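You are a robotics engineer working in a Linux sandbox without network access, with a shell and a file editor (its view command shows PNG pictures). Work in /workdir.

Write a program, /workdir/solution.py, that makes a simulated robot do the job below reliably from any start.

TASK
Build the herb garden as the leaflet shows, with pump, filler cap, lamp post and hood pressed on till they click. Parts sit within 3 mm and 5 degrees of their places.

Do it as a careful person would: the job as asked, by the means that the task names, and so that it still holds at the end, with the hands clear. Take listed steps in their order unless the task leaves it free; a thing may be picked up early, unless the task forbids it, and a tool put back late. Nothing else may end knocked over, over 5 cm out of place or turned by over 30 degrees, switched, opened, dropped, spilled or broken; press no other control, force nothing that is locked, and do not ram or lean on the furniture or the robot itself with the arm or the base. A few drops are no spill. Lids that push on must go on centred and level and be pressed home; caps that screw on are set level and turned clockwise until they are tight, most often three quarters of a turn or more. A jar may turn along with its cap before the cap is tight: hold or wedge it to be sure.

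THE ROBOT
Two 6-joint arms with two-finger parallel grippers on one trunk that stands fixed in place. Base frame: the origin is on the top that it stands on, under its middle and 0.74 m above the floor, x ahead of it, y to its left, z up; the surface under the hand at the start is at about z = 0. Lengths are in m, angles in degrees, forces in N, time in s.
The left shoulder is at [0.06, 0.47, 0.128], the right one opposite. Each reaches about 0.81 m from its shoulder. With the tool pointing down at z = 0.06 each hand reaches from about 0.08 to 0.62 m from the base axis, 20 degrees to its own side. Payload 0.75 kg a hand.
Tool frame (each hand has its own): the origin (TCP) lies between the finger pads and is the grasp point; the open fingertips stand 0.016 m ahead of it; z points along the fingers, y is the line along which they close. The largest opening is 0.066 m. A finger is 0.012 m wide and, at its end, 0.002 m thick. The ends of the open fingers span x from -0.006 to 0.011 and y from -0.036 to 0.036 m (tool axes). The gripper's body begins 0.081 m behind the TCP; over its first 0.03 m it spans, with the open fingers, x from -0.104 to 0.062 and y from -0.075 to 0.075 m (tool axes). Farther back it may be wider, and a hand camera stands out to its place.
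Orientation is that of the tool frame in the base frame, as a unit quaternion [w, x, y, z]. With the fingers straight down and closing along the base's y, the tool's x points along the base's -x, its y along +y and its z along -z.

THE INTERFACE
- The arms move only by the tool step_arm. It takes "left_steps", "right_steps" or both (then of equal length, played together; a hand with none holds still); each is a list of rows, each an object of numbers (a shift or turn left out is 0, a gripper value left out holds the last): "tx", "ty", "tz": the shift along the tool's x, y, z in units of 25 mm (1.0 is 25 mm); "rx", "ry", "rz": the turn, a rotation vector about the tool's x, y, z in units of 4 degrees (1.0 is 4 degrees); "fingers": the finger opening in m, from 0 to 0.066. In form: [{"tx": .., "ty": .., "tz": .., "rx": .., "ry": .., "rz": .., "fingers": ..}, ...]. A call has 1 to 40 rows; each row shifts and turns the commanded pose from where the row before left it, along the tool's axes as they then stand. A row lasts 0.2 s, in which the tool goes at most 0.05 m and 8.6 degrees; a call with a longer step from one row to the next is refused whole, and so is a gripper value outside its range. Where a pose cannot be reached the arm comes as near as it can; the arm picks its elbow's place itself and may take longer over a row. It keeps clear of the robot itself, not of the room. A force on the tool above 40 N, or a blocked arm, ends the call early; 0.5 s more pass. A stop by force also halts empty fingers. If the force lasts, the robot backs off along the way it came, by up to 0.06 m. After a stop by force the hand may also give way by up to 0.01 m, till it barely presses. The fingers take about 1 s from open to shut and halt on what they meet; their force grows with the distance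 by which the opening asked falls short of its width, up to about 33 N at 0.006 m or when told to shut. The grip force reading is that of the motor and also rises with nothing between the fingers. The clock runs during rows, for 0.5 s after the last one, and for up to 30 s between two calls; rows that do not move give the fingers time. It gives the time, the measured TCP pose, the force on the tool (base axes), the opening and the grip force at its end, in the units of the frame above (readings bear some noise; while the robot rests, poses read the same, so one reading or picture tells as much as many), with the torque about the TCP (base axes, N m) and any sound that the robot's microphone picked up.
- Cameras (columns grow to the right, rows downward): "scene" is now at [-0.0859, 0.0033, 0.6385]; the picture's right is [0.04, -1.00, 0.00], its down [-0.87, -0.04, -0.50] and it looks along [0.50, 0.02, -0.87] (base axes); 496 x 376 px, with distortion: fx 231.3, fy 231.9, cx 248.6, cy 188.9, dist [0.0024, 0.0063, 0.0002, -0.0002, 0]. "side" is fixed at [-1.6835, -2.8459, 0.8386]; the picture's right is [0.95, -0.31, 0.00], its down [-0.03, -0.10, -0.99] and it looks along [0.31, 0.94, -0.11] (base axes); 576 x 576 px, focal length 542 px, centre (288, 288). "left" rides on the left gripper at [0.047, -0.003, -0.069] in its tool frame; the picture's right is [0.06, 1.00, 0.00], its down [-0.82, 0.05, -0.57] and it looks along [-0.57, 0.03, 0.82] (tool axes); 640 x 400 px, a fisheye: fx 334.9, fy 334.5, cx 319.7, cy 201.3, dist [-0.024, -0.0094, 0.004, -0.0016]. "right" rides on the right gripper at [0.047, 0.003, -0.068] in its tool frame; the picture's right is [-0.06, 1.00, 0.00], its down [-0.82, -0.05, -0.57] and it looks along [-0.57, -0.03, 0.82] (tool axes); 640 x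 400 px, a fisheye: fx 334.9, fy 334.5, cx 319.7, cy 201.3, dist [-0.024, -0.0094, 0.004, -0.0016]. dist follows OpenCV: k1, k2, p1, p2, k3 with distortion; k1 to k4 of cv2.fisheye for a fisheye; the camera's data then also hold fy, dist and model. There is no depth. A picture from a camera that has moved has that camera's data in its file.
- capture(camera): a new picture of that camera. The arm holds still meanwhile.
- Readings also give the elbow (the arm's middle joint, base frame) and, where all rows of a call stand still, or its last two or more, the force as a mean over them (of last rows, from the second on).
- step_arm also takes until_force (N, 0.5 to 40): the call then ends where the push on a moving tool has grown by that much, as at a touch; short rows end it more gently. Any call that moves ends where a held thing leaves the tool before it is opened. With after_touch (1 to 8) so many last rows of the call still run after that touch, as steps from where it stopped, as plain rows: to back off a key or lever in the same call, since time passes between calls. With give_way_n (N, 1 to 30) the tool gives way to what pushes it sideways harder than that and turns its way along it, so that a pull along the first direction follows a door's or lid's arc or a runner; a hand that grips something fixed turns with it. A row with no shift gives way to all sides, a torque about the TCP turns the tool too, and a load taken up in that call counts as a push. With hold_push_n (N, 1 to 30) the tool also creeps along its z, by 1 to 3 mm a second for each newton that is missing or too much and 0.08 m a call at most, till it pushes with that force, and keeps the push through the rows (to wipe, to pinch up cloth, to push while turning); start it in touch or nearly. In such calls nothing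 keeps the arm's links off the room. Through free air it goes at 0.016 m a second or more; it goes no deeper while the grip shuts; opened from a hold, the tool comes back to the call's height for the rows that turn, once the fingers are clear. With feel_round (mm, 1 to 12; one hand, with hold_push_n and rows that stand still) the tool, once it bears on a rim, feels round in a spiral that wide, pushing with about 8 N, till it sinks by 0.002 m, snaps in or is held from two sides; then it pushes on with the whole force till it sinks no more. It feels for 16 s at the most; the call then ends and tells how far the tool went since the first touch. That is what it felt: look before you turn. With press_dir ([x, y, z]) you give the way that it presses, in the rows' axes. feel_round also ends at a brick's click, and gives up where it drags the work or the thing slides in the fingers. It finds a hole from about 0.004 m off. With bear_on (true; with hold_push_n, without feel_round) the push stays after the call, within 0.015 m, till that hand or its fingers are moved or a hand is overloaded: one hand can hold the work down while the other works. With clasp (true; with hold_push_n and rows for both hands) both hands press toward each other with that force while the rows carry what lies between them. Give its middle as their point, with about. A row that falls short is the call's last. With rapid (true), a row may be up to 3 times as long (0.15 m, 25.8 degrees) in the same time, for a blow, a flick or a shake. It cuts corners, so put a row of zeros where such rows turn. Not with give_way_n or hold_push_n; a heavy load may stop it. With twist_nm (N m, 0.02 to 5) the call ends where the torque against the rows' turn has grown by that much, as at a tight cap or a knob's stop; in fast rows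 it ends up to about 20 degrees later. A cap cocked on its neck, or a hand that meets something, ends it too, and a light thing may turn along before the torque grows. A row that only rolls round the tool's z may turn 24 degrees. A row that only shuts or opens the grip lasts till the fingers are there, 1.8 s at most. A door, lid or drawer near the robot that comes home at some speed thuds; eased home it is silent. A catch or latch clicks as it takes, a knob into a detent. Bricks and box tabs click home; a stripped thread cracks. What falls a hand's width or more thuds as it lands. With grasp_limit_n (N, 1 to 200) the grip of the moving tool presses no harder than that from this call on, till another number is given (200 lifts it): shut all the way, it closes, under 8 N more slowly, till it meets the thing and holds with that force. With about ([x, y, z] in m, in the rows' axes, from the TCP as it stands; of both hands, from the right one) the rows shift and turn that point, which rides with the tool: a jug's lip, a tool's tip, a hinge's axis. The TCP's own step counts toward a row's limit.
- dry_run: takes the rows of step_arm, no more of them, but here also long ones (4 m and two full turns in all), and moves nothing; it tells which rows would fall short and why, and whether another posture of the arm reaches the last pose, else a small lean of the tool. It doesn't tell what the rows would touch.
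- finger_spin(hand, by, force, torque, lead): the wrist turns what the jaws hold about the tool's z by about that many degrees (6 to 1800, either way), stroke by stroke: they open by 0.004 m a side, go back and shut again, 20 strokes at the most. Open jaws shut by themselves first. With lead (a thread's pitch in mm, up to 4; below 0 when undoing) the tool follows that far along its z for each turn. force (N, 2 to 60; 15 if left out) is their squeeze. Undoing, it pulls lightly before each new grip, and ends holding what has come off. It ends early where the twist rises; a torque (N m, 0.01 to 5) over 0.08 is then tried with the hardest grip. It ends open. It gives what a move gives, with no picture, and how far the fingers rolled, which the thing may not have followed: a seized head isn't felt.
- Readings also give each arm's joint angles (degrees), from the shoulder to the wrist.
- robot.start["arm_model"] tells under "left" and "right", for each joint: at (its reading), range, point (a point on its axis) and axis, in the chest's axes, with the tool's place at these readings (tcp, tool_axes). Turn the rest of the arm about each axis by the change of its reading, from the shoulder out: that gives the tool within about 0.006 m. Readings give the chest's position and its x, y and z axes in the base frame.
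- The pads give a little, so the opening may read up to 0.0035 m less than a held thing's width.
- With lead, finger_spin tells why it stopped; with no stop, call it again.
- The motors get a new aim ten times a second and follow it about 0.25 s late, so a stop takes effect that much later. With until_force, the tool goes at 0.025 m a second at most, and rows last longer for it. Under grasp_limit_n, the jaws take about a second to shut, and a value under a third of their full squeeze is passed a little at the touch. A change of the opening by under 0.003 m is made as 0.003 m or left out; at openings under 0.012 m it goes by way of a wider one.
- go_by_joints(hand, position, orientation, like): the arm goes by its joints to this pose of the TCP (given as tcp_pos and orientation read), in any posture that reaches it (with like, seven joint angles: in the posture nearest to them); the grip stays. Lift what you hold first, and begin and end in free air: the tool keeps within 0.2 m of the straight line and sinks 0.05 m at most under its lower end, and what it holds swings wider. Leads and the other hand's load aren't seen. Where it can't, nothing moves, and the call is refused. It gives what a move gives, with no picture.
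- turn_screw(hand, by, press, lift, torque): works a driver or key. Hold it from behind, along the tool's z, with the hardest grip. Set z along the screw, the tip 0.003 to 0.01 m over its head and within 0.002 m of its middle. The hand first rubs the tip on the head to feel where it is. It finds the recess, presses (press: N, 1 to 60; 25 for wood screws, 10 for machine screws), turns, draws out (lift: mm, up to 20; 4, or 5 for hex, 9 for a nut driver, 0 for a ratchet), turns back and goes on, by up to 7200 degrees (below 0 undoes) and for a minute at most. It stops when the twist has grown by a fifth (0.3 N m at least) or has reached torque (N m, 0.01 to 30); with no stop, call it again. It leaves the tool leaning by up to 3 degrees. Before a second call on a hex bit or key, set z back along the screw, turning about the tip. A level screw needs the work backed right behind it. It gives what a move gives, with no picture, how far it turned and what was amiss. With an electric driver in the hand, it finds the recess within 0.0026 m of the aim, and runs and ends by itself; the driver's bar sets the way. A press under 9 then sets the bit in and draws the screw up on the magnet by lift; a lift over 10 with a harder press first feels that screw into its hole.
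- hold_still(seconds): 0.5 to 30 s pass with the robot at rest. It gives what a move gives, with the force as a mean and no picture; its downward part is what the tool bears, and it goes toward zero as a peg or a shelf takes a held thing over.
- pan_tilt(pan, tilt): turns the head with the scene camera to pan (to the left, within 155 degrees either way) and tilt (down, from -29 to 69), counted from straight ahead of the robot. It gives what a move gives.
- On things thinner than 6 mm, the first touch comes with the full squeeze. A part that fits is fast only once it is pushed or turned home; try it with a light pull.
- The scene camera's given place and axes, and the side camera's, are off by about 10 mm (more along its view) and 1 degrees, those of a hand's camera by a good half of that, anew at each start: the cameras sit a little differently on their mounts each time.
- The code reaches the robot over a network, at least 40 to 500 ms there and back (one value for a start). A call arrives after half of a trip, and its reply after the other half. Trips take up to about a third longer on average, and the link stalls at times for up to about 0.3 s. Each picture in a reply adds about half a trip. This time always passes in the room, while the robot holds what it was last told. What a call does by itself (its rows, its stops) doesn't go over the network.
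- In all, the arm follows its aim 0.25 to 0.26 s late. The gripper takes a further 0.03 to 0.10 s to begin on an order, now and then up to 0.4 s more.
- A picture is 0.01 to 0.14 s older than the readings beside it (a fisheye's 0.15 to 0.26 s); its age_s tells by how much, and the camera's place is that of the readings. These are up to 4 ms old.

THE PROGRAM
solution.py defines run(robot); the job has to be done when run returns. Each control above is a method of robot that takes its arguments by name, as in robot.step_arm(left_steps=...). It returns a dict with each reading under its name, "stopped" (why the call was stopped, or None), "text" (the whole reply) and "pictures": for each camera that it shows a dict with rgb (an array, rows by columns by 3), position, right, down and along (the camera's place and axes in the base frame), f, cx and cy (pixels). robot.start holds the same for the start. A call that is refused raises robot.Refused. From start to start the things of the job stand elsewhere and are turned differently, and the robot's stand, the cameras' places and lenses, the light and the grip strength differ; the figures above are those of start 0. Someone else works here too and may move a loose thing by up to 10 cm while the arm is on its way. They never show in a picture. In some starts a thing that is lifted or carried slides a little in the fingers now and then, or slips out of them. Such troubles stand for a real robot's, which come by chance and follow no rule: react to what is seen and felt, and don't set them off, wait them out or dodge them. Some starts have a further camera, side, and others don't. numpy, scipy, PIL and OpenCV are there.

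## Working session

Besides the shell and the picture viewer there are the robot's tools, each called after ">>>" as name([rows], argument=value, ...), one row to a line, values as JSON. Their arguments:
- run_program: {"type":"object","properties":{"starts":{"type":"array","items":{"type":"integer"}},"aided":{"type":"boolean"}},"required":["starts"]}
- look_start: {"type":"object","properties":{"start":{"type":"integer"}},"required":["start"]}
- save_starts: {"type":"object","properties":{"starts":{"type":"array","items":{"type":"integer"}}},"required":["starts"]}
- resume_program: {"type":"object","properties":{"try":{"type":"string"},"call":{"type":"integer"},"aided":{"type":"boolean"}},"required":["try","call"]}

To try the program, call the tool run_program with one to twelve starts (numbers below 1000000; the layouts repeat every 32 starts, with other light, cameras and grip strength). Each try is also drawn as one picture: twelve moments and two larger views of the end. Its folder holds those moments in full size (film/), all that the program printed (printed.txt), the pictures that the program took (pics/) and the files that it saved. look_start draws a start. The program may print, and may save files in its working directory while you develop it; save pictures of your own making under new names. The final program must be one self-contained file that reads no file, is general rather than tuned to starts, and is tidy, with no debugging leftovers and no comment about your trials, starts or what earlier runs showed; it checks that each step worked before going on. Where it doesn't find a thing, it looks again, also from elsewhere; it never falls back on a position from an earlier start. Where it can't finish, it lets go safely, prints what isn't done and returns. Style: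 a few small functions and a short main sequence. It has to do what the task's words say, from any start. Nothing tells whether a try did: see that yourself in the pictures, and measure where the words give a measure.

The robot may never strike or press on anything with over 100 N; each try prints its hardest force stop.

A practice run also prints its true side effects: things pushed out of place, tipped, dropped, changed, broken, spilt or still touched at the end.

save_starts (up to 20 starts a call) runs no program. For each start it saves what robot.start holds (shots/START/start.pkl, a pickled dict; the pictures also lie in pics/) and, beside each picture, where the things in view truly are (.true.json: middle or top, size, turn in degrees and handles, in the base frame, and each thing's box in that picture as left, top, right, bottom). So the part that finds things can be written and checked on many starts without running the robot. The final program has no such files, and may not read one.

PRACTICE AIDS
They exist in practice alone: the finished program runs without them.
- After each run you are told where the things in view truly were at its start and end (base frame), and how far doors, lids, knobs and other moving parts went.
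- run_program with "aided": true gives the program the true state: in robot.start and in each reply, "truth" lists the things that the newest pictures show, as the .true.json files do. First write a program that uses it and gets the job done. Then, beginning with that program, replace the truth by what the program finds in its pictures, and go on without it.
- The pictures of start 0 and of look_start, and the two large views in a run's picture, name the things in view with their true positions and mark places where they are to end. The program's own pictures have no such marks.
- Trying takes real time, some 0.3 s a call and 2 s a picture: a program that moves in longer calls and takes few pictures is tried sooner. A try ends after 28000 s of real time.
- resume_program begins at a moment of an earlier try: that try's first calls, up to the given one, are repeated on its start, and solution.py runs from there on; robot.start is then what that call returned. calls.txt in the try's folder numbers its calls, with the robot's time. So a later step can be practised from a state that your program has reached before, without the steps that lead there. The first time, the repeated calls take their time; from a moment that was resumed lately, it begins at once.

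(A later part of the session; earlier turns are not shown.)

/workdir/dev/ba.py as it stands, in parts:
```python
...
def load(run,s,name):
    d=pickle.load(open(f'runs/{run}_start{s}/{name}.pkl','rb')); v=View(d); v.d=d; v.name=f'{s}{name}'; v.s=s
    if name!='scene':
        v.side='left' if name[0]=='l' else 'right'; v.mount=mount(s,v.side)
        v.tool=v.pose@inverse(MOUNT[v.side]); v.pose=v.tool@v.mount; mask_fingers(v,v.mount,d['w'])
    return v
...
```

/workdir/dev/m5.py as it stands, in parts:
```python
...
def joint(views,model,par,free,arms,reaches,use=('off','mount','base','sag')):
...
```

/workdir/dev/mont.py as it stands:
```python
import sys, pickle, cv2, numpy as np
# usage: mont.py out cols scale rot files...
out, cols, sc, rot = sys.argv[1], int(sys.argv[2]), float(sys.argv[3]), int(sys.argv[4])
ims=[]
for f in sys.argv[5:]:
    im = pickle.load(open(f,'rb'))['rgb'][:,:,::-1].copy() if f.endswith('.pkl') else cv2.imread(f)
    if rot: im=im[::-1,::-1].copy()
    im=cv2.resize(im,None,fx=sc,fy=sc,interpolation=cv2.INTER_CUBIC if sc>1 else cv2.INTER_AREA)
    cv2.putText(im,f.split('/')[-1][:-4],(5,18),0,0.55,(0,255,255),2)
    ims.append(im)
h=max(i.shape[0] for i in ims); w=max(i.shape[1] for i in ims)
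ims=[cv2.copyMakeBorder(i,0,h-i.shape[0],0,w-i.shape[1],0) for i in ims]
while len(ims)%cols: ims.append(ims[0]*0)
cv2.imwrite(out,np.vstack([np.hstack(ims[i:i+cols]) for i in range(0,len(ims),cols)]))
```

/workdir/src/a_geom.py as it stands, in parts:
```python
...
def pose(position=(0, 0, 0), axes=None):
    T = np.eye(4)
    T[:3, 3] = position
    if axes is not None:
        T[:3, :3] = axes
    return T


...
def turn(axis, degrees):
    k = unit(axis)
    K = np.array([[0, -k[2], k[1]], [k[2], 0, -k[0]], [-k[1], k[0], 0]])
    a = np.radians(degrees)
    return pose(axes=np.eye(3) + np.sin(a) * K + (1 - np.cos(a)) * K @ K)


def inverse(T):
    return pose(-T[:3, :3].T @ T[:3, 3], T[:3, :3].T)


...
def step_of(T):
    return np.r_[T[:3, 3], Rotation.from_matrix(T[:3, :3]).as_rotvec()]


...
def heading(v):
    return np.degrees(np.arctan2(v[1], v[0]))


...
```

```bash
cd /workdir; cat dev/e2.py | head -80; ls runs/004_start0 | head -100; ls tmp; cat dev/m8.py
```

```text
def run(robot):
    L, Rr = Arm(robot,'left'), Arm(robot,'right')
    rng=np.random.default_rng(1)
    jgo(Rr,[0.25,-0.45,0.28],DOWN); jgo(L,[0.25,0.45,0.28],DOWN)
    r=robot.capture(camera='scene'); d=dict(r['pictures']['scene']); d['truth']=r.get('truth'); pickle.dump(d,open('scene.pkl','wb'))
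    for a,sg in ((Rr,-1),(L,1)):
        k=0
        views=[([0.28,0.25,0.2],-45,15,-30),([0.28,0.15,0.2],-55,0,-30),([0.28,0.05,0.17],-60,0,-30),([0.28,0.0,0.14],-60,10,-30),([0.28,0.0,0.14],-60,10,60),([0.22,0.0,0.18],-70,10,70),
               ([0.16,0.02,0.2],-75,0,75),([0.2,0.1,0.26],-70,-10,40),([0.33,0.02,0.15],-60,15,-110),([0.36,0.0,0.15],-60,30,-120),([0.42,0.05,0.14],-50,20,-40),([0.43,0.02,0.11],-50,25,-100),([0.42,0.1,0.15],-45,10,45),
               ([0.45,0.25,0.2],-30,0,-80),([0.45,0.35,0.15],-20,-10,-90),([0.35,0.35,0.25],-20,-20,-60),([0.2,0.3,0.15],-50,-10,30),([0.14,0.25,0.15],-70,-10,70),([0.3,0.3,0.14],-35,-20,-40),([0.35,0.38,0.15],-20,0,140)]
        for p,yaw,pitch,roll in views:
            if jgo(a,[p[0],sg*p[1],p[2]],tool(sg*yaw,pitch,sg*roll)): a.snap('%s%02d'%(a.side[0],k))
            k+=1
        jgo(a,[0.25,sg*0.45,0.28],DOWN)
    # friction
    jgo(L,[0.28,0.05,0.17],tool(-60,0,60))
    for ax in range(3):
        for st in [1]*6+[-1]*8+[1]*2:
            p=L.cp.copy(); p[ax]+=st*0.002; L.go(p)
    for amp in (0.008,0.005,0.012):
      for off in ([0.03,0,0],[0,0.03,0],[0,0,0.05],[0,0,-0.02]):
        p=L.cp.copy(); L.go(p+off); L.go(p)
        poses=[(p+amp*(1-k/8)*(-1)**k*np.array([0.6,0.3,1]),L.cR) for k in range(9)]
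        r=robot.step_arm(left_steps=rows_through(L.cp,L.cR,poses)); L.take(r); print('dither',amp,((L.p-L.cp)*1000).round(1),Rot.from_matrix(L.R@L.cR.T).as_rotvec(degrees=True).round(1))
    for k in range(4):
        r=robot.hold_still(seconds=2); L.take(r); print('hold',((L.p-L.cp)*1000).round(1))
    for w in (0.05,0.04,0.03,0.02,0.01,0.0):
        r=robot.step_arm(left_steps=[{'fingers':w}],right_steps=[{'fingers':w}]); L.take(r); Rr.take(r); print(w,L.w,Rr.w,r['left_gripper_force'])
        L.snap('fl%02d'%(w*1000)); Rr.snap('fr%02d'%(w*1000))
calls.txt
film
film.png
fl00.pkl
fl10.pkl
fl20.pkl
fl30.pkl
fl40.pkl
fl50.pkl
fr00.pkl
fr10.pkl
fr20.pkl
fr30.pkl
fr40.pkl
fr50.pkl
l00.pkl
l01.pkl
l02.pkl
l03.pkl
l04.pkl
l05.pkl
l06.pkl
l07.pkl
l08.pkl
l09.pkl
l10.pkl
l11.pkl
l12.pkl
l13.pkl
l14.pkl
l15.pkl
l16.pkl
l17.pkl
l18.pkl
l19.pkl
pics
printed.txt
r00.pkl
r01.pkl
r02.pkl
r03.pkl
r04.pkl
r05.pkl
r06.pkl
r07.pkl
r08.pkl
r09.pkl
r10.pkl
r11.pkl
r12.pkl
r13.pkl
r14.pkl
r15.pkl
r16.pkl
r17.pkl
r18.pkl
r19.pkl
scene.pkl
solution.py
a.png
b.png
fing.pkl
k.py
m0.png
m12.png
m2.pkl
m24.png
m3.pkl
m4.pkl
m5.pkl
s0.png
exec(open('dev/m7.py').read().split("obs={")[0])
def G(p): return type('o',(),{k:v/1000 for k,v in p.items()})
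par=dict(px0=243.5,px1=470,py=-275,pw=12,pz1=34,pz0=20,tx0=218,tw=10,tz1=32,tz0=22,hx=345,hl=135,hy=-400,hw=25,hz=30,sl=120,sw=6,by0=-337,by1=-309,bw=18,bz=35,aw=12,az=28,az0=17,bz0=16,hz0=16)
def model(p):
    g=G(p); a=Shape(.003).box(g.px0,g.px1,g.py-g.pw,g.py+g.pw,g.pz0,g.pz1).box(g.tx0,g.px0,g.py-g.tw,g.py+g.tw,g.tz0,g.tz1)
    h=Shape(.003).box(g.hx-g.hl,g.hx+g.hl,g.hy-g.hw,g.hy+g.hw,g.hz0,g.hz).loop(rectangle(g.hx-g.sl,g.hx+g.sl,g.hy-g.sw,g.hy+g.sw,g.hz))
    h.box(g.hx-g.bw,g.hx+g.bw,g.by0,g.by1,g.bz0,g.bz).box(g.hx-g.aw,g.hx+g.aw,g.hy+g.hw,g.by0,g.az0,g.az)
    return [(a,shift()),(h,shift())]
vs=list(V.values())+[loadp('004',0,'r%d'%k) for k in (13,14,15,16,17,18,19)]
bundle(vs,model,par,list(par),[8,6,5,4,4,3,3,2,2],campr=(0.0003,0.001),parpr=0.002)
for v,n in zip(vs[:4],range(4)): pass
draw([vs[i] for i in (2,3,6,10)],model(par),'tmp/a.png',cols=2,scale=1.5)
# pot flange
exec(open('dev/m6.py').read().split("def G(p)")[1].split("for s in (4,16,0)")[0].join(["import json\ndef G(p)",""]).replace("exec(open('dev/m2.py')","#").replace("tp=pickle","#").replace("for sh,T in tk","#"))
def pot(g): return Shape(.002).cone(g.pr0,g.pr1,0,g.ph-g.pf,drawn='ls').cone(g.pr2,g.pr2,g.ph-g.pf,g.ph).loop(circle(g.pri,g.ph))
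par=dict(pr0=14,pr1=18.5,pr2=23.5,ph=50.3,pf=9,pri=16,z0=16)
for s in (4,16):
    th=[t for t in json.load(open(f'shots/{s}/pics/000_scene.true.json'))['things'] if t['name']=='net pot']
    vs=[loadp('004',s,'l%02d'%k) for k in (0,13,14,15,16,17,18,19)]
    bundle(vs,lambda p:[(pot(G(p)),shift(*t['centre'][:2],p['z0']/1000)) for t in th],par,list(par),[3,2,2,2],campr=(0.0003,0.001),parpr=0.001)
```

```bash
cd /workdir; cat dev/m4.py | head -50; cat dev/lib0.py; ls runs/003_start0; python3 dev/mont.py tmp/a.png 3 0.8 1 runs/004_start0/l00.pkl runs/004_start0/l03.pkl runs/004_start0/l05.pkl runs/004_start0/l13.pkl runs/004_start0/l14.pkl runs/004_start0/l16.pkl runs/004_start0/l18.pkl runs/004_start0/r15.pkl runs/004_start0/r18.pkl
```

```text
__name__='x'
exec(open('dev/m2.py').read())
def rz(d): return turn(Z,d)[:3,:3]
def ry(d): return turn(Y,d)[:3,:3]
def rx(d): return turn(X,d)[:3,:3]
exec(open('dev/kin0.py').read())
from scipy.optimize import least_squares
def ikf(side,T,q):
    q=np.array(q,float)
    return least_squares(lambda q:step_of(inverse(T)@pose(*fk(side,q)))*[1,1,1,.3,.3,.3],q).x
def torques(side,q):
    a=np.radians(q*SIGN[side]); p,R=fk(side,q)
    e=np.sin(a[1]+0.196)*0.306; f=0.3*np.cos(a[1]+a[2]-np.pi/2); out=rz(np.degrees(a[0]))
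    h=(out.T@R[:,2])*0.12
    return np.array([0,(e*2+f*1.2+h[0]*0.8),(f*1.2+h[0]*.8)*1.5,-h[1]*5,h[0]*5,0])
PRI=dict(off=[3]*6,base=[.003]*3+[.005]*3,mount=[.001]*3+[.008]*3,sag=[0,2,2,1,1,0],link=[.002]*3)
def cam(side,q,mnt,x):
    off,base,mo,sag,link=x[:6],x[6:12],x[12:18],x[18:24],x[24:27]
    a=q*SIGN[side]+off+sag*torques(side,q)
    R = rz(a[0]) @ ry(a[1]); p = R @ [0.0595, 0, 0.3+link[0]]
    R = R @ ry(a[2] - 90); p = p + R @ [0.3+link[1], 0, 0]
    R = R @ rx(a[3]) @ ry(a[4]) @ rx(a[5]) @ FLANGE
    return pose(SHOULDER[side])@motion(base)@pose(p+(0.2+link[2])*R[:,2],R)@motion(mo)@mnt
def fitarm(side,data,use):
    sig=np.concatenate([np.array(PRI[k],float)*(k in use) for k in PRI])
    def res(z,raw=False):
        r=np.array([step_of(inverse(cam(side,q,m,z*sig))@P) for q,m,P in data])
        return r if raw else np.r_[(r/np.array([.001]*3+[.004]*3)).ravel(),z]
    z=least_squares(res,np.zeros(len(sig)),loss='soft_l1').x; r=res(z,True)
    return z*sig,r
if 1:
  out=pickle.load(open('tmp/m3.pkl','rb')); par,_=pickle.load(open('tmp/m2.pkl','rb')); par['fz']=20
  views=[]
  for s in (0,4,16):
    for a in 'rl':
        side='left' if a=='l' else 'right'
        vs=[load('004',s,f'{a}{k:02d}') for k in range(20)]
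        for v in vs: v.qq=ikf(side,v.tool,q6(v.d['q']))
        data=[(v.qq,v.mount,out[v.name][1]) for v in vs if out[v.name][0][1]>0.66 and out[v.name][0][0]>300]
        x,r=fitarm(side,data,('off','base'))
        for v in vs: v.pose=cam(side,v.qq,v.mount,x)
        views+=vs
  bundle(views,model,par,[],[6,4,3])
  free=[k for k in par if k not in ('dx','dy','dw','dl','nz','dt','bz','fz')]
  good=[v for v in views if v.q[1]>0.5 and v.q[0]>200]; print(len(good))
  bundle(good,model,par,free,[4,3,3,2,2,2])
  pickle.dump((par,{v.name:(v.q,v.pose,v.qq,v.mount) for v in views}),open('tmp/m4.pkl','wb'))
  for s in (0,4,16):
    for side in ('right','left'):
        data=[(v.qq,v.mount,v.pose) for v in good if v.s==s and v.side==side and v.q[0]>330]
import time, pickle, os
import numpy as np, cv2
from scipy.spatial.transform import Rotation as Rot
np.set_printoptions(precision=4, suppress=True, linewidth=200)
DOWN = np.diag([-1.0, 1.0, -1.0])
def rz(d): return Rot.from_euler('z', d, degrees=True).as_matrix()
def ry(d): return Rot.from_euler('y', d, degrees=True).as_matrix()
def rx(d): return Rot.from_euler('x', d, degrees=True).as_matrix()
def qmat(q): return Rot.from_quat([q[1], q[2], q[3], q[0]]).as_matrix()
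LOG=[]
class Arm:
    def __init__(s, robot, side):
        s.robot, s.side = robot, side
        s.take(robot.start); s.cp, s.cR = s.p.copy(), s.R.copy()
    def take(s, r):
        s.r = r; k = s.side + '_'
        s.p = np.array(r[k+'tcp_pos']); s.R = qmat(r[k+'orientation'])
        s.F = np.array(r[k+'ft_force']); s.w = r[k+'gripper_width']; s.q = r[k+'joint angles']
    def rows(s, p, R, step=0.04, turn=8, fingers=None):
        rv = Rot.from_matrix(s.cR.T @ R).as_rotvec(degrees=True)
        n = int(max(1, np.ceil(np.linalg.norm(p - s.cp)/step), np.ceil(np.linalg.norm(rv)/turn)))
        out = []; d = (p - s.cp)/n
        for i in range(n):
            t = s.cR.T @ d / 0.025
            row = dict(tx=t[0], ty=t[1], tz=t[2], rx=rv[0]/n/4, ry=rv[1]/n/4, rz=rv[2]/n/4)
            row = {k: float(v) for k, v in row.items()}
            if fingers is not None: row['fingers'] = fingers
            out.append(row)
            s.cp = s.cp + d; s.cR = s.cR @ Rot.from_rotvec(rv/n, degrees=True).as_matrix()
        return out
    def go(s, p, R=None, step=0.04, turn=8, fingers=None, pad=0, **kw):
        R = s.cR if R is None else R
        rows = s.rows(np.array(p, float), R, step, turn, fingers) + [{'tx':0.0}]*pad
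        for i in range(0, len(rows), 40):
            t0=time.time()
            r = s.robot.step_arm(**{s.side+'_steps': rows[i:i+40]}, **kw)
            s.take(r)
        print(s.side, 't%.1f'%r['t'], 'cmd', s.cp, 'err mm', ((s.p - s.cp)*1000).round(1), 'rot', Rot.from_matrix(s.R @ s.cR.T).as_rotvec(degrees=True).round(1), 'F', s.F, 'w', s.w, r['stopped'], list(r.get('pictures', {})), 'rt %.1f'%(time.time()-t0))
        return r
    def snap(s, name, cam=None):
        cam = cam or s.side
        t0=time.time()
        r = s.robot.capture(camera=cam)
        pic = r['pictures'][cam]
        d = dict(pic); d['p']=s.p; d['R']=s.R; d['q']=s.q; d['w']=s.w; d['truth']=r.get('truth')
        pickle.dump(d, open(name+'.pkl','wb'))
        return r
a.pkl
calls.txt
deck0.pkl
deck1.pkl
film
film.png
leaf0.pkl
leaf1.pkl
leaf2.pkl
leaf3.pkl
leaf4.pkl
parts0.pkl
parts1.pkl
pics
printed.txt
r0.pkl
r1.pkl
r2.pkl
r3.pkl
r4.pkl
solution.py
tank0.pkl
tank1.pkl
tank2.pkl
```

View /workdir/tmp/a.png

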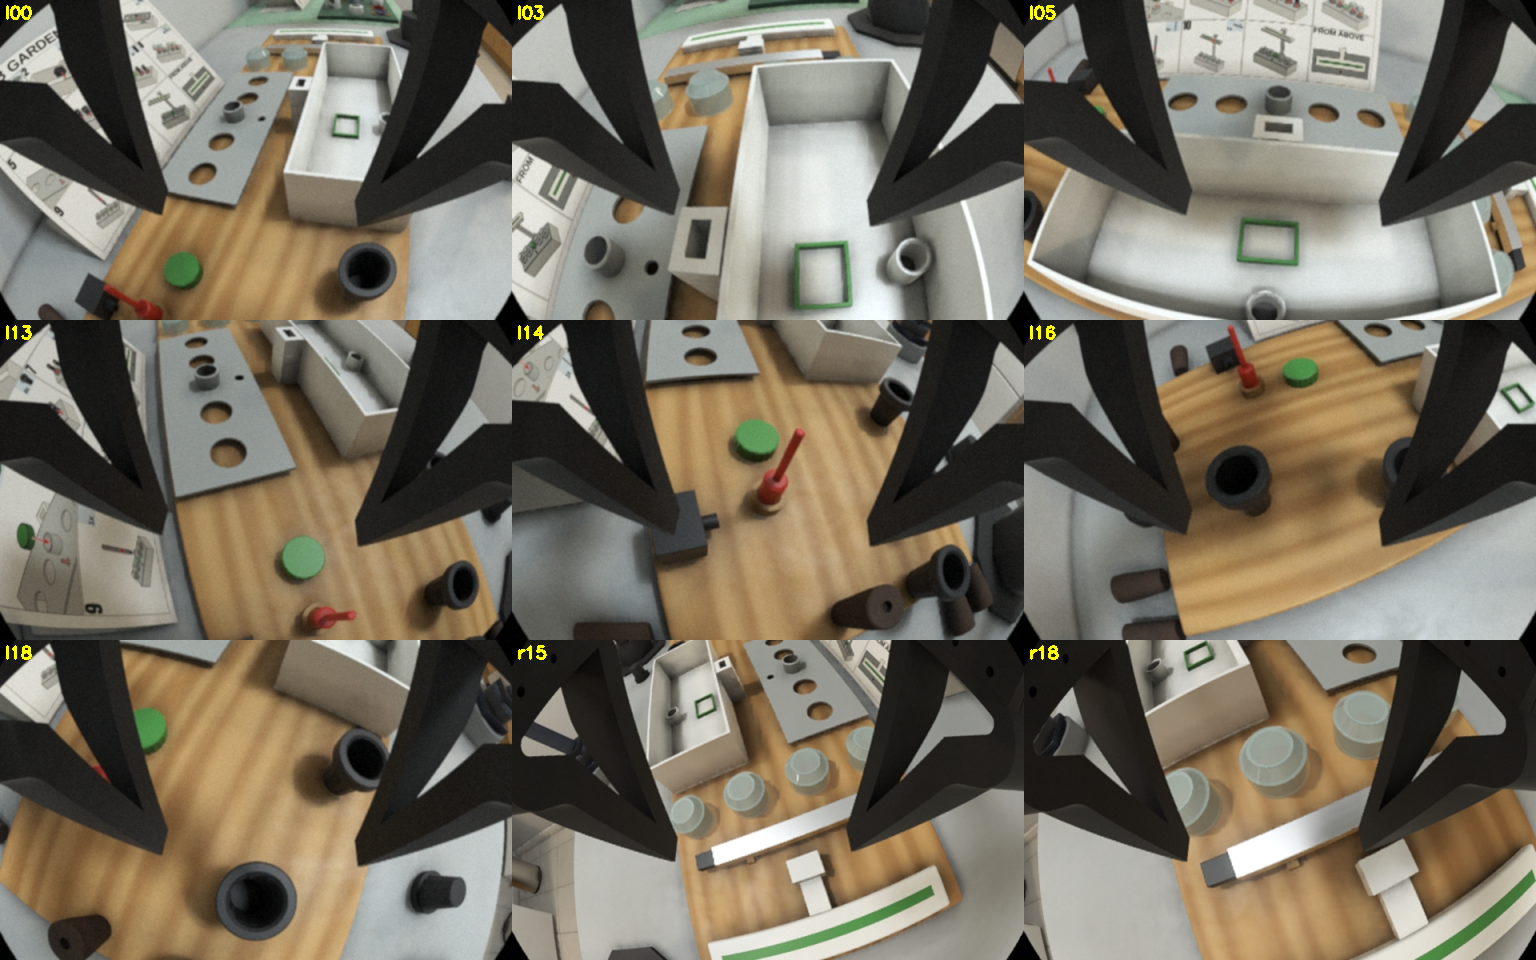

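```bash
cd /workdir; python3 dev/mont.py tmp/a.png 2 1.25 1 runs/003_start0/leaf1.pkl runs/003_start0/leaf2.pkl runs/003_start0/leaf3.pkl runs/003_start0/leaf4.pkl; python3 - <<'E'
import json,glob
for s in range(32):
    th=json.load(open(f'shots/{s}/pics/000_scene.true.json'))['things']
    if s==0: print(th[:3])
E
```

```text
[{'name': 'level float', 'centre': [0.411, 0.299, 0.06], 'size': [0.018, 0.018, 0.088], 'yaw': -90.0, 'tilt': 0, 'foot_top_z': [0.016, 0.104], 'box': [166, 132, 176, 151]}, {'name': 'pot deck', 'centre': [0.44, -0.001, 0.033], 'size': [0.31, 0.124, 0.034], 'yaw': -90.0, 'tilt': 0, 'foot_top_z': [0.016, 0.05], 'box': [215, 131, 310, 163]}, {'name': 'net pot', 'centre': [0.236, 0.219, 0.042], 'size': [0.047, 0.047, 0.051], 'yaw': -90.0, 'tilt': 0, 'foot_top_z': [0.016, 0.067], 'box': [176, 182, 194, 202]}]
```

View /workdir/tmp/a.png

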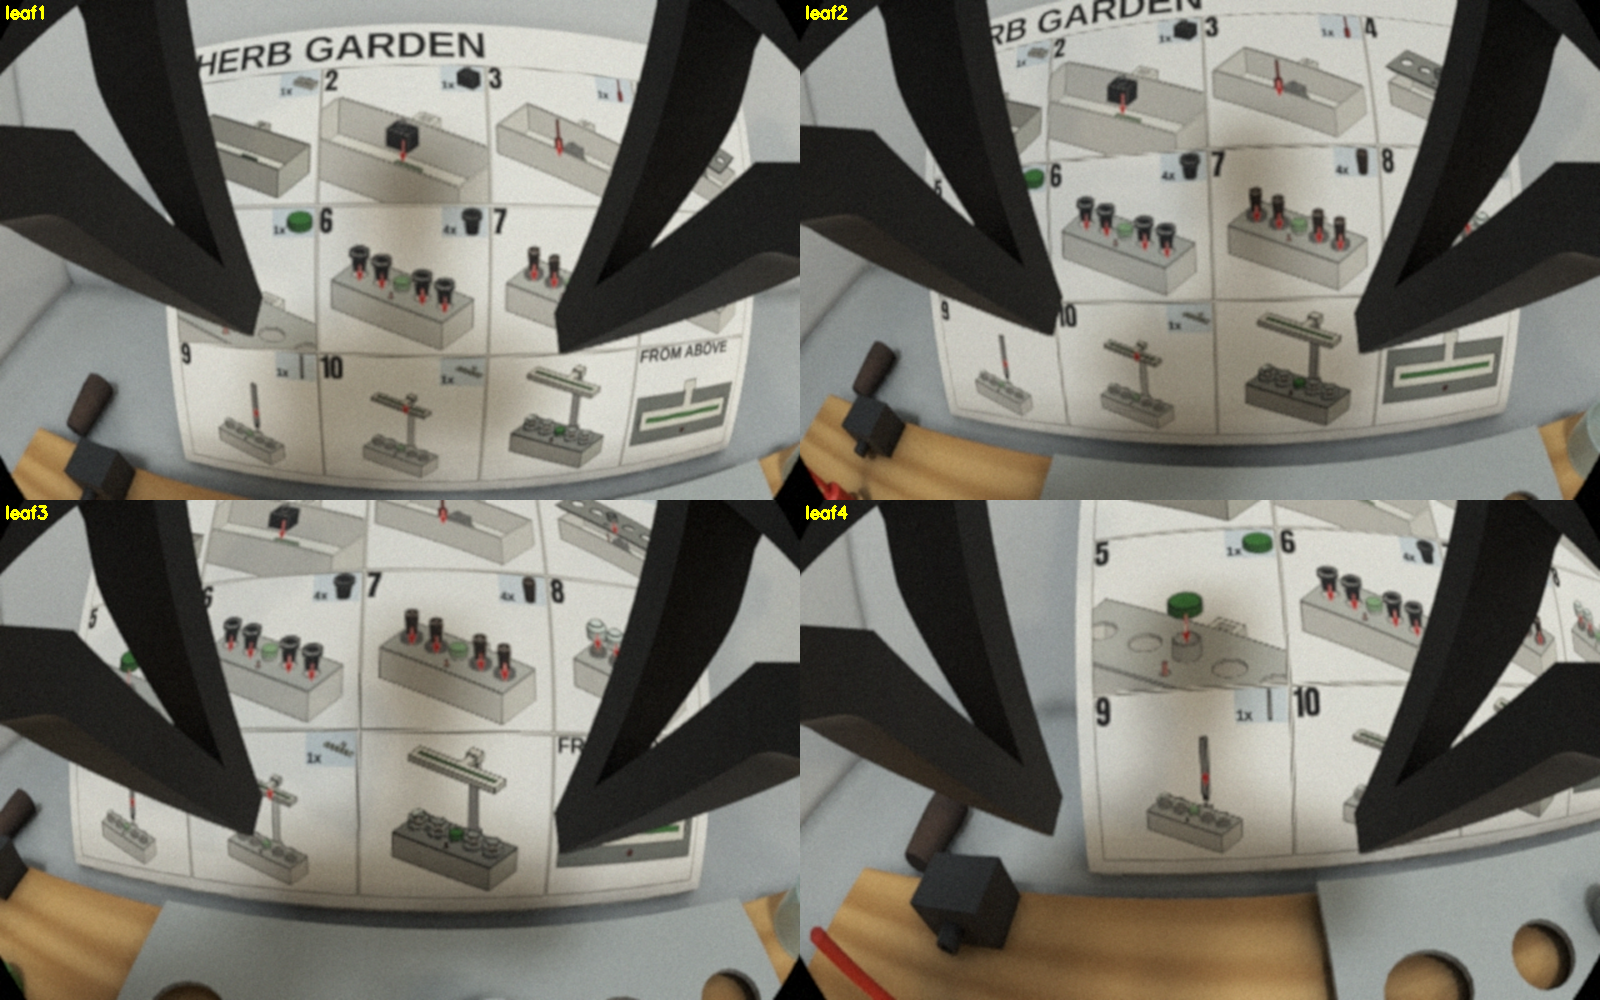

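```bash
cd /workdir; python3 - <<'E'
import pickle,numpy as np
np.set_printoptions(precision=4,suppress=True,linewidth=200)
for s in range(32):
    st=pickle.load(open(f'shots/{s}/start.pkl','rb'))
    if s==0:
        print(st.keys()); print(st['arm_model']['left']); print(st['text'][:1500])
    am=st['arm_model']
    if s%4==0: print(s,st['chest position'],np.array(st['chest axes']).round(3).tolist(),st['left_joint angles'],st['right_joint angles'],st['head pan, tilt'])
E
cat > src/b_kin.py <<'E'


# ---------------------------------------------------------------- arm kinematics

UPPER_ARM, FOREARM, HAND = np.array([0.0595, 0, 0.3]), 0.3, 0.2
FLANGE = np.array([[0, 0, 1.0], [0, 1, 0], [-1, 0, 0]])
LOWEST = np.array([-165, -95, 12, -160, 14, -165.0])
HIGHEST = np.array([165, 66, 168, 160, 119, 165.0])


def spin(axis, degrees):
    """The rotation matrix about axis 0, 1 or 2."""
    c, s = math.cos(math.radians(degrees)), math.sin(math.radians(degrees))
    return np.array(([[1, 0, 0], [0, c, -s], [0, s, c]], [[c, 0, s], [0, 1, 0], [-s, 0, c]],
                     [[c, -s, 0], [s, c, 0], [0, 0, 1]])[axis])


def forward(q):
    """The tool's pose seen from the shoulder, for six joint angles."""
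    R = spin(2, q[0]) @ spin(1, q[1])
    elbow = R @ UPPER_ARM
    R = R @ spin(1, q[2] - 90)
    wrist = elbow + FOREARM * R[:, 0]
    R = R @ spin(0, q[3]) @ spin(1, q[4]) @ spin(0, q[5]) @ FLANGE
    return pose(wrist + HAND * R[:, 2], R)


def backward(T):
    """The joint angles for a tool pose seen from the shoulder, or None beyond reach."""
    x, y, z = T[:3, 3] - HAND * T[:3, 2]
    out, upper = math.hypot(x, y), math.hypot(UPPER_ARM[0], UPPER_ARM[2])
    span, crank = math.hypot(out, z), math.atan2(UPPER_ARM[0], UPPER_ARM[2])
    if not 0.1 < span < upper + FOREARM:
        return None
    rise = math.atan2(z, out) + math.acos((upper ** 2 + span ** 2 - FOREARM ** 2) / (2 * upper * span))
    bend = math.acos((upper ** 2 + FOREARM ** 2 - span ** 2) / (2 * upper * FOREARM))
    q = np.degrees([math.atan2(y, x), math.pi / 2 - crank - rise, crank + math.pi - bend])
    M = (spin(2, q[0]) @ spin(1, q[1] + q[2] - 90)).T @ T[:3, :3] @ FLANGE.T
    wrist = math.atan2(M[1, 0], -M[2, 0]), math.acos(max(-1, min(1, M[0, 0]))), math.atan2(M[0, 1], M[0, 2])
    return np.concatenate([q, np.degrees(wrist)])


def jacobian(q):
    """The tool's shift (m) and turn (rad) in base axes per degree of each joint."""
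    T = forward(q)
    J = np.array([step_of(inverse(T) @ forward(q + 0.01 * e)) for e in np.eye(6)]).T / 0.01
    return np.vstack([T[:3, :3] @ J[:3], T[:3, :3] @ J[3:]])


def rows_along(path):
    """The rows of step_arm that lead the tool through these joint angles."""
    poses = [forward(q) for q in path]
    steps = [step_of(inverse(a) @ b) / ([0.025] * 3 + [np.radians(4)] * 3) for a, b in zip(poses, poses[1:])]
    return [dict(zip(('tx', 'ty', 'tz', 'rx', 'ry', 'rz'), map(float, step))) for step in steps]
E
sed -i '1s/^/import math\n\n/' src/a_geom.py
cat > dev/e3.py <<'E'
import pickle
SG={'left':np.array([-1,1,1,-1,1,-1.]),'right':np.ones(6)}
def meas(r,s):
    o=r[s+'_orientation']; T=pose(np.array(r[s+'_tcp_pos'])-[0.06,0.47 if s=='left' else -0.47,0.128],Rotation.from_quat([*o[1:],o[0]]).as_matrix())
    return np.array(r[s+'_joint angles'])[[0,1,3,4,5,6]]*SG[s],backward(T),np.r_[r[s+'_ft_force'],r[s+'_moment']]
def run(robot):
    rng=np.random.default_rng(int(robot.start['pictures']['scene']['f']*10))
    sides=('left','right'); aim={}; log=[]
    for s,g in zip(sides,(1,-1)):
        r=robot.go_by_joints(hand=s,position=[0.3,0.45*g,0.28],orientation=[0,0,1,0])
        aim[s]=backward(pose([0.24,-0.02*g,0.152],np.diag([-1.,1,-1]))); print(s,meas(r,s)[0]-aim[s],r['text'][:300])
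    def go(to,kind,pad=0):
        n=max(1,int(max(np.abs(to[s]-aim[s]).max() for s in sides)/3.2+1))
        u=np.linspace(0,1,n+1)
        if kind=='big': n=int(n*1.3)+2; u=np.linspace(0,1,n+1); u=0.5*u+0.5*u*u*(3-2*u)
        rows={s:rows_along([aim[s]+(to[s]-aim[s])*k for k in u])+[{'tx':0.0}]*pad for s in sides}
        for i in range(0,n+pad,40): r=robot.step_arm(**{s+'_steps':rows[s][i:i+40] for s in sides})
        for s in sides: aim[s]=to[s]; log.append((s,kind,to[s],*meas(r,s),r['stopped'],r['text']))
    for k in range(12):
        to={}
        for s,g in zip(sides,(1,-1)):
            while True:
                p=np.array([rng.uniform(0.15,0.55),g*rng.uniform(0.12,0.45),rng.uniform(0.17,0.3)])-[0.06,0.47*g,0.128]
                if k%2: p[1]=g*(0.13-0.47); p[0]=rng.uniform(0.15,0.45)
                T=pose(p)@turn(Z,heading(p))@turn(Y,-rng.uniform(-15,30))@turn(X,rng.uniform(-20,20))@turn(Z,rng.uniform(-50,50))@pose(axes=np.diag([-1.,1,-1]))
                q=backward(T)
                if q is not None and (q>LOWEST+8).all() and (q<HIGHEST-8).all() and np.hypot(*p[:2])>0.2: to[s]=q; break
        go(to,'big')
        go(dict(aim),'still',3)
        for m in range(7):
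            go({s:aim[s]+rng.choice([-1,1],6)*rng.uniform(0.1,1.2,6)*[1,2,1.5,1,1,1] for s in sides},'small',pad=3*(m%2))
    pickle.dump(log,open('log.pkl','wb'))
E
cat src/a_geom.py src/b_kin.py dev/e3.py > solution.py
```

```text
dict_keys(['stopped', 'text', 't', 'left_tcp_pos', 'left_orientation', 'left_ft_force', 'left_moment', 'left_gripper_width', 'left_gripper_force', 'left_joint angles', 'left_elbow', 'right_tcp_pos', 'right_orientation', 'right_ft_force', 'right_moment', 'right_gripper_width', 'right_gripper_force', 'right_joint angles', 'right_elbow', 'chest position', 'chest axes', 'head pan, tilt', 'pictures', 'arm_model'])
{'at': [27.76, -9.8, 0.0, 96.71, 0.01, 93.7, 27.65], 'range': [[-175.0, 175.0], [-104.0, 70.0], [0.0, 0.0], [2.0, 178.0], [-175.0, 175.0], [-105.0, 126.0], [-175.0, 175.0]], 'point': [[0.06, 0.47, -0.048], [0.06, 0.47, 0.0], [0.06, 0.47, 0.0], [0.0668, 0.4664, 0.3058], [0.2435, 0.3734, 0.3166], [0.3318, 0.3269, 0.322], [0.3309, 0.3274, 0.2172]], 'axis': [[0.0, 0.0, -1.0], [0.4658, 0.8849, 0.0], [0.0, 0.0, 0.0], [0.4658, 0.8849, 0.0], [-0.8836, 0.4651, -0.0539], [0.4658, 0.8849, -0.0002], [0.0094, -0.0048, 0.9999]], 'slides': [False, False, False, False, False, False, False], 'tcp': [0.33, 0.3279, 0.1222], 'tool_axes': [[-1.0, 0.0012, 0.0087], [0.0012, 1.0, 0.0048], [-0.0086, 0.0048, -1.0]]}
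t: 0.0
left_tcp_pos: [0.3298, 0.328, 0.2505]
left_orientation: [-0.004, 0.001, 1.0, 0.003]
left_ft_force: [0.7, -0.9, -0.1]
left_moment: [-0.02, -0.02, -0.01]
left_gripper_width: 0.0661
left_gripper_force: 0.0
left_joint angles: [27.8, -9.8, 0.0, 96.7, 0.0, 93.7, 27.6]
left_elbow: [0.0668, 0.4659, 0.434]
right_tcp_pos: [0.3003, -0.4696, 0.3263]
right_orientation: [-0.003, -0.002, 1.0, -0.001]
right_ft_force: [0.0, 0.5, 0.1]
right_moment: [0.02, 0.0, -0.02]
right_gripper_width: 0.0661
right_gripper_force: 0.0
right_joint angles: [0.1, -19.2, 0.0, 90.8, -0.1, 109.0, -0.2]
right_elbow: [0.017, -0.4701, 0.4308]
chest position: [-0.0, 0.0001, 0.128]
chest axes: [[1.0, 0.0, 0.0], [0.0, 1.0, 0.0], [0.0, 0.0, 1.0]]
head pan, tilt: [2.6, 60.0]
0 [-0.0, 0.0001, 0.128] [[1.0, 0.0, 0.0], [0.0, 1.0, 0.0], [0.0, 0.0, 1.0]] [27.8, -9.8, 0.0, 96.7, 0.0, 93.7, 27.6] [0.1, -19.2, 0.0, 90.8, -0.1, 109.0, -0.2] [2.6, 60.0]
4 [-0.0001, 0.0001, 0.1281] [[1.0, 0.0, 0.0], [0.0, 1.0, 0.0], [0.0, 0.0, 1.0]] [49.8, 4.3, 0.0, 80.5, 0.0, 95.8, 49.7] [54.0, 30.5, 0.0, 41.7, 0.0, 108.6, 53.9] [0.0, 56.2]
8 [0.0001, 0.0, 0.1279] [[1.0, 0.0, 0.0], [0.0, 1.0, 0.0], [0.0, 0.0, 1.0]] [49.2, 0.5, 0.0, 76.3, -0.1, 103.8, 49.2] [55.0, 39.0, 0.0, 26.6, 0.0, 115.2, 54.9] [-5.0, 53.5]
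12 [0.0003, 0.0001, 0.128] [[1.0, 0.0, 0.0], [-0.0, 1.0, 0.0], [0.0, 0.0, 1.0]] [48.8, -4.2, 0.0, 80.4, 0.1, 104.3, 48.7] [62.5, 33.8, 0.0, 36.1, 0.0, 111.0, 62.4] [-5.3, 44.9]
16 [-0.0, -0.0001, 0.1279] [[1.0, 0.0, 0.0], [-0.0, 1.0, 0.0], [0.0, 0.0, 1.0]] [38.8, 0.1, 0.0, 85.8, 0.0, 94.8, 38.7] [60.9, 22.9, 0.0, 49.2, 0.0, 108.7, 60.8] [-3.2, 53.5]
20 [-0.0001, 0.0, 0.1282] [[1.0, 0.0, 0.0], [-0.0, 1.0, 0.0], [0.0, 0.0, 1.0]] [37.0, -7.3, 0.0, 86.7, 0.0, 101.3, 37.0] [61.1, 24.8, 0.0, 46.0, 0.0, 110.0, 61.0] [-2.5, 52.7]
24 [0.0001, 0.0, 0.1279] [[1.0, 0.0, 0.0], [0.0, 1.0, 0.0], [0.0, 0.0, 1.0]] [40.0, 5.1, 0.0, 79.6, 0.0, 95.9, 39.9] [63.0, 39.5, 0.0, 25.8, 0.1, 115.6, 62.9] [2.4, 55.7]
28 [-0.0001, 0.0003, 0.128] [[1.0, 0.0, 0.0], [-0.0, 1.0, 0.0], [0.0, 0.0, 1.0]] [49.3, 1.6, 0.0, 78.2, 0.0, 100.9, 49.3] [52.4, 21.1, 0.0, 56.9, 0.0, 102.6, 52.2] [5.2, 57.3]
```

>>> run_program(starts=[0,4,16], aided=true)

```text
start 0: the program ran to its end; ended at 202 s after 112 calls; force stops 0; side effects: none; picture: runs/005_start0/film.png
truly, at the start (base frame, m): level float middle [0.411, 0.299, 0.06], turned -90.0 degrees; pot deck middle [0.44, -0.001, 0.033], turned -90.0 degrees; net pot middle [0.236, 0.219, 0.042], turned -90.0 degrees; seed plug middle [0.242, 0.466, 0.013], turned 163.0 degrees; seedling dome middle [0.223, -0.211, 0.036], turned -90.0 degrees; net pot middle [0.094, 0.288, 0.026], turned 91.0 degrees; seed plug middle [0.192, 0.462, 0.013], turned 164.0 degrees; seedling dome middle [0.305, -0.211, 0.036], turned -90.0 degrees; net pot middle [0.295, 0.412, 0.042], turned -103.0 degrees; seed plug middle [0.379, 0.405, 0.045], turned 23.0 degrees; seedling dome middle [0.387, -0.211, 0.036], turned -90.0 degrees; net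 pot middle [0.281, 0.334, 0.042], turned 30.0 degrees; seed plug middle [0.548, 0.385, 0.013], turned -91.0 degrees; seedling dome middle [0.469, -0.211, 0.036], turned -90.0 degrees; water pump middle [0.478, 0.315, 0.031], turned -88.0 degrees; filler cap middle [0.405, 0.243, 0.023], turned 123.0 degrees
truly, at the end (base frame, m): level float middle [0.411, 0.299, 0.06], turned -90.0 degrees; pot deck middle [0.44, -0.001, 0.033], turned -90.0 degrees; net pot middle [0.236, 0.219, 0.042], turned -90.0 degrees; seed plug middle [0.242, 0.466, 0.013], turned 163.0 degrees; seedling dome middle [0.223, -0.211, 0.036], turned -90.0 degrees; net pot middle [0.094, 0.288, 0.026], turned 91.0 degrees; seed plug middle [0.192, 0.462, 0.013], turned 164.0 degrees; seedling dome middle [0.305, -0.211, 0.036], turned -90.0 degrees; net pot middle [0.295, 0.412, 0.042], turned -103.0 degrees; seed plug middle [0.379, 0.405, 0.045], turned 23.0 degrees; seedling dome middle [0.387, -0.211, 0.036], turned -90.0 degrees; net pot middle [0.281, 0.334, 0.042], turned 30.0 degrees; seed plug middle [0.548, 0.385, 0.013], turned -91.0 degrees; seedling dome middle [0.469, -0.211, 0.036], turned -90.0 degrees; water pump middle [0.478, 0.315, 0.031], turned -88.0 degrees; filler cap middle [0.405, 0.243, 0.023], turned 123.0 degrees
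left [-0.23635831  1.43675203 -0.12897311 -0.1        -0.20777892 -0.13635831] t: 1.3
left_tcp_pos: [0.3046, 0.4485, 0.2748]
left_orientation: [-0.009, 0.0, 1.0, 0.0]
left_ft_force: [2.6, -1.0, 1.5]
left_moment: [0.02, -0.09, -0.03]
left_gripper_width: 0.0661
left_gripper_force: 0.0
left_joint angles: [5.0, -20.1, 0.0, 101.6, 0.1, 99.6, 4.9]
left_elbow: [0.013, 0.4741, 0.43]
r
right [-0.26364169  1.33675203 -0.32897311  0.          0.39222108 -0.46364169] t: 2.4
left_tcp_pos: [0.3049, 0.4491, 0.2747]
left_orientation: [-0.009, -0.001, 1.0, 0.0]
left_ft_force: [3.4, -0.4, 1.5]
left_moment: [0.01, -0.08, 0.04]
left_gripper_width: 0.0661
left_gripper_force: 0.1
left_joint angles: [4.8, -20.1, 0.0, 101.7, 0.1, 99.6, 4.8]
left_elbow: [0.013, 0.4741, 0.43]

start 4: the program ran to its end; ended at 197 s after 110 calls; force stops 0; side effects: none; picture: runs/005_start4/film.png
truly, at the start (base frame, m): level float middle [0.411, 0.299, 0.06], turned -90.0 degrees; pot deck middle [0.44, -0.001, 0.033], turned -90.0 degrees; net pot middle [0.197, 0.199, 0.042], turned 111.0 degrees; seed plug middle [0.22, 0.409, 0.045], turned 48.0 degrees; seedling dome middle [0.223, -0.211, 0.036], turned -90.0 degrees; net pot middle [0.236, 0.299, 0.042], turned -90.0 degrees; seed plug middle [0.393, 0.244, 0.045], turned -70.0 degrees; seedling dome middle [0.305, -0.211, 0.036], turned -90.0 degrees; net pot middle [0.321, 0.219, 0.042], turned -90.0 degrees; seed plug middle [0.379, 0.418, 0.045], turned 8.0 degrees; seedling dome middle [0.387, -0.211, 0.036], turned -90.0 degrees; net pot middle [0.321, 0.299, 0.042], turned -90.0 degrees; seed plug middle [0.496, 0.415, 0.045], turned -163.0 degrees; seedling dome middle [0.469, -0.211, 0.036], turned -90.0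 degrees; water pump middle [0.445, 0.248, 0.031], turned -60.0 degrees; filler cap middle [0.461, 0.325, 0.023], turned -61.0 degrees
truly, at the end (base frame, m): level float middle [0.411, 0.299, 0.06], turned -90.0 degrees; pot deck middle [0.44, -0.001, 0.033], turned -90.0 degrees; net pot middle [0.197, 0.199, 0.042], turned 111.0 degrees; seed plug middle [0.22, 0.409, 0.045], turned 48.0 degrees; seedling dome middle [0.223, -0.211, 0.036], turned -90.0 degrees; net pot middle [0.236, 0.299, 0.042], turned -90.0 degrees; seed plug middle [0.393, 0.244, 0.045], turned -70.0 degrees; seedling dome middle [0.305, -0.211, 0.036], turned -90.0 degrees; net pot middle [0.321, 0.219, 0.042], turned -90.0 degrees; seed plug middle [0.379, 0.418, 0.045], turned 8.0 degrees; seedling dome middle [0.387, -0.211, 0.036], turned -90.0 degrees; net pot middle [0.321, 0.299, 0.042], turned -90.0 degrees; seed plug middle [0.496, 0.415, 0.045], turned -163.0 degrees; seedling dome middle [0.469, -0.211, 0.036], turned -90.0 degrees; water pump middle [0.445, 0.248, 0.031], turned -60.0 degrees; filler cap middle [0.461, 0.325, 0.023], turned -61.0 degrees
left [-0.13635831  1.43675203 -0.02897311 -0.1        -0.40777892 -0.13635831] t: 1.8
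left_tcp_pos: [0.3049, 0.4483, 0.2744]
left_orientation: [-0.009, 0.0, 1.0, 0.0]
left_ft_force: [3.2, 0.0, 1.4]
left_moment: [-0.01, -0.12, 0.01]
left_gripper_width: 0.0659
left_gripper_force: 0.1
left_joint angles: [4.9, -20.1, 0.0, 101.7, 0.1, 99.4, 4.9]
left_elbow: [0.0131, 0.4741, 0.4301]
right [ 0.13635831  1.53675203 -0.22897311  0.          0.19222108  0.03635831] t: 3.9
left_tcp_pos: [0.3043, 0.4496, 0.2739]
left_orientation: [-0.01, 0.0, 1.0, 0.0]
left_ft_force: [2.8, -0.3, 0.8]
left_moment: [-0.02, -0.08, -0.01]
left_gripper_width: 0.0659
left_gripper_force: 0.1
left_joint angles: [4.7, -20.2, 0.0, 101.9, 0.1, 99.5, 4.7]
left_elbow: [0.012, 0.474, 0.43]
ri

start 16: the program ran to its end; ended at 224 s after 110 calls; force stops 0; side effects: none; picture: runs/005_start16/film.png
truly, at the start (base frame, m): level float middle [0.411, 0.299, 0.06], turned -90.0 degrees; pot deck middle [0.44, -0.001, 0.033], turned -90.0 degrees; net pot middle [0.211, 0.211, 0.042], turned 124.0 degrees; seed plug middle [0.339, 0.349, 0.045], turned -26.0 degrees; seedling dome middle [0.223, -0.211, 0.036], turned -90.0 degrees; net pot middle [0.196, 0.29, 0.042], turned 119.0 degrees; seed plug middle [0.286, 0.356, 0.045], turned 8.0 degrees; seedling dome middle [0.305, -0.211, 0.036], turned -90.0 degrees; net pot middle [0.309, 0.203, 0.042], turned 132.0 degrees; seed plug middle [0.358, 0.291, 0.045], turned 151.0 degrees; seedling dome middle [0.387, -0.211, 0.036], turned -90.0 degrees; net pot middle [0.31, 0.418, 0.042], turned -21.0 degrees; seed plug middle [0.237, 0.384, 0.045], turned -138.0 degrees; seedling dome middle [0.469, -0.211, 0.036], turned -90.0 degrees; water pump middle [0.472, 0.317, 0.031], turned -14.0 degrees; filler cap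 middle [0.391, 0.22, 0.023], turned -172.0 degrees
truly, at the end (base frame, m): level float middle [0.411, 0.299, 0.06], turned -90.0 degrees; pot deck middle [0.44, -0.001, 0.033], turned -90.0 degrees; net pot middle [0.211, 0.211, 0.042], turned 124.0 degrees; seed plug middle [0.339, 0.349, 0.045], turned -26.0 degrees; seedling dome middle [0.223, -0.211, 0.036], turned -90.0 degrees; net pot middle [0.196, 0.29, 0.042], turned 119.0 degrees; seed plug middle [0.286, 0.356, 0.045], turned 8.0 degrees; seedling dome middle [0.305, -0.211, 0.036], turned -90.0 degrees; net pot middle [0.309, 0.203, 0.042], turned 132.0 degrees; seed plug middle [0.358, 0.291, 0.045], turned 151.0 degrees; seedling dome middle [0.387, -0.211, 0.036], turned -90.0 degrees; net pot middle [0.31, 0.418, 0.042], turned -21.0 degrees; seed plug middle [0.237, 0.384, 0.045], turned -138.0 degrees; seedling dome middle [0.469, -0.211, 0.036], turned -90.0 degrees; water pump middle [0.472, 0.317, 0.031], turned -14.0 degrees; filler cap middle [0.391, 0.22, 0.023], turned -172.0 degrees
left [-0.53635831  1.73675203 -0.32897311  0.1        -0.10777892 -0.33635831] t: 1.6
left_tcp_pos: [0.3054, 0.4479, 0.2748]
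left_orientation: [-0.01, 0.001, 1.0, 0.003]
left_ft_force: [3.3, -0.9, 2.1]
left_moment: [-0.02, -0.11, 0.01]
left_gripper_width: 0.0659
left_gripper_force: 0.0
left_joint angles: [5.3, -19.8, 0.0, 101.4, -0.1, 99.7, 5.1]
left_elbow: [0.014, 0.474, 0.43
right [-0.06364169  1.23675203 -0.12897311  0.2         0.09222108 -0.16364169] t: 3.8
left_tcp_pos: [0.3042, 0.4489, 0.274]
left_orientation: [-0.012, 0.0, 1.0, 0.003]
left_ft_force: [3.3, -0.4, 1.6]
left_moment: [-0.05, -0.02, 0.01]
left_gripper_width: 0.0659
left_gripper_force: 0.1
left_joint angles: [5.1, -20.0, 0.0, 101.7, -0.1, 99.8, 5.0]
left_elbow: [0.0131, 0.4739, 0.43
```

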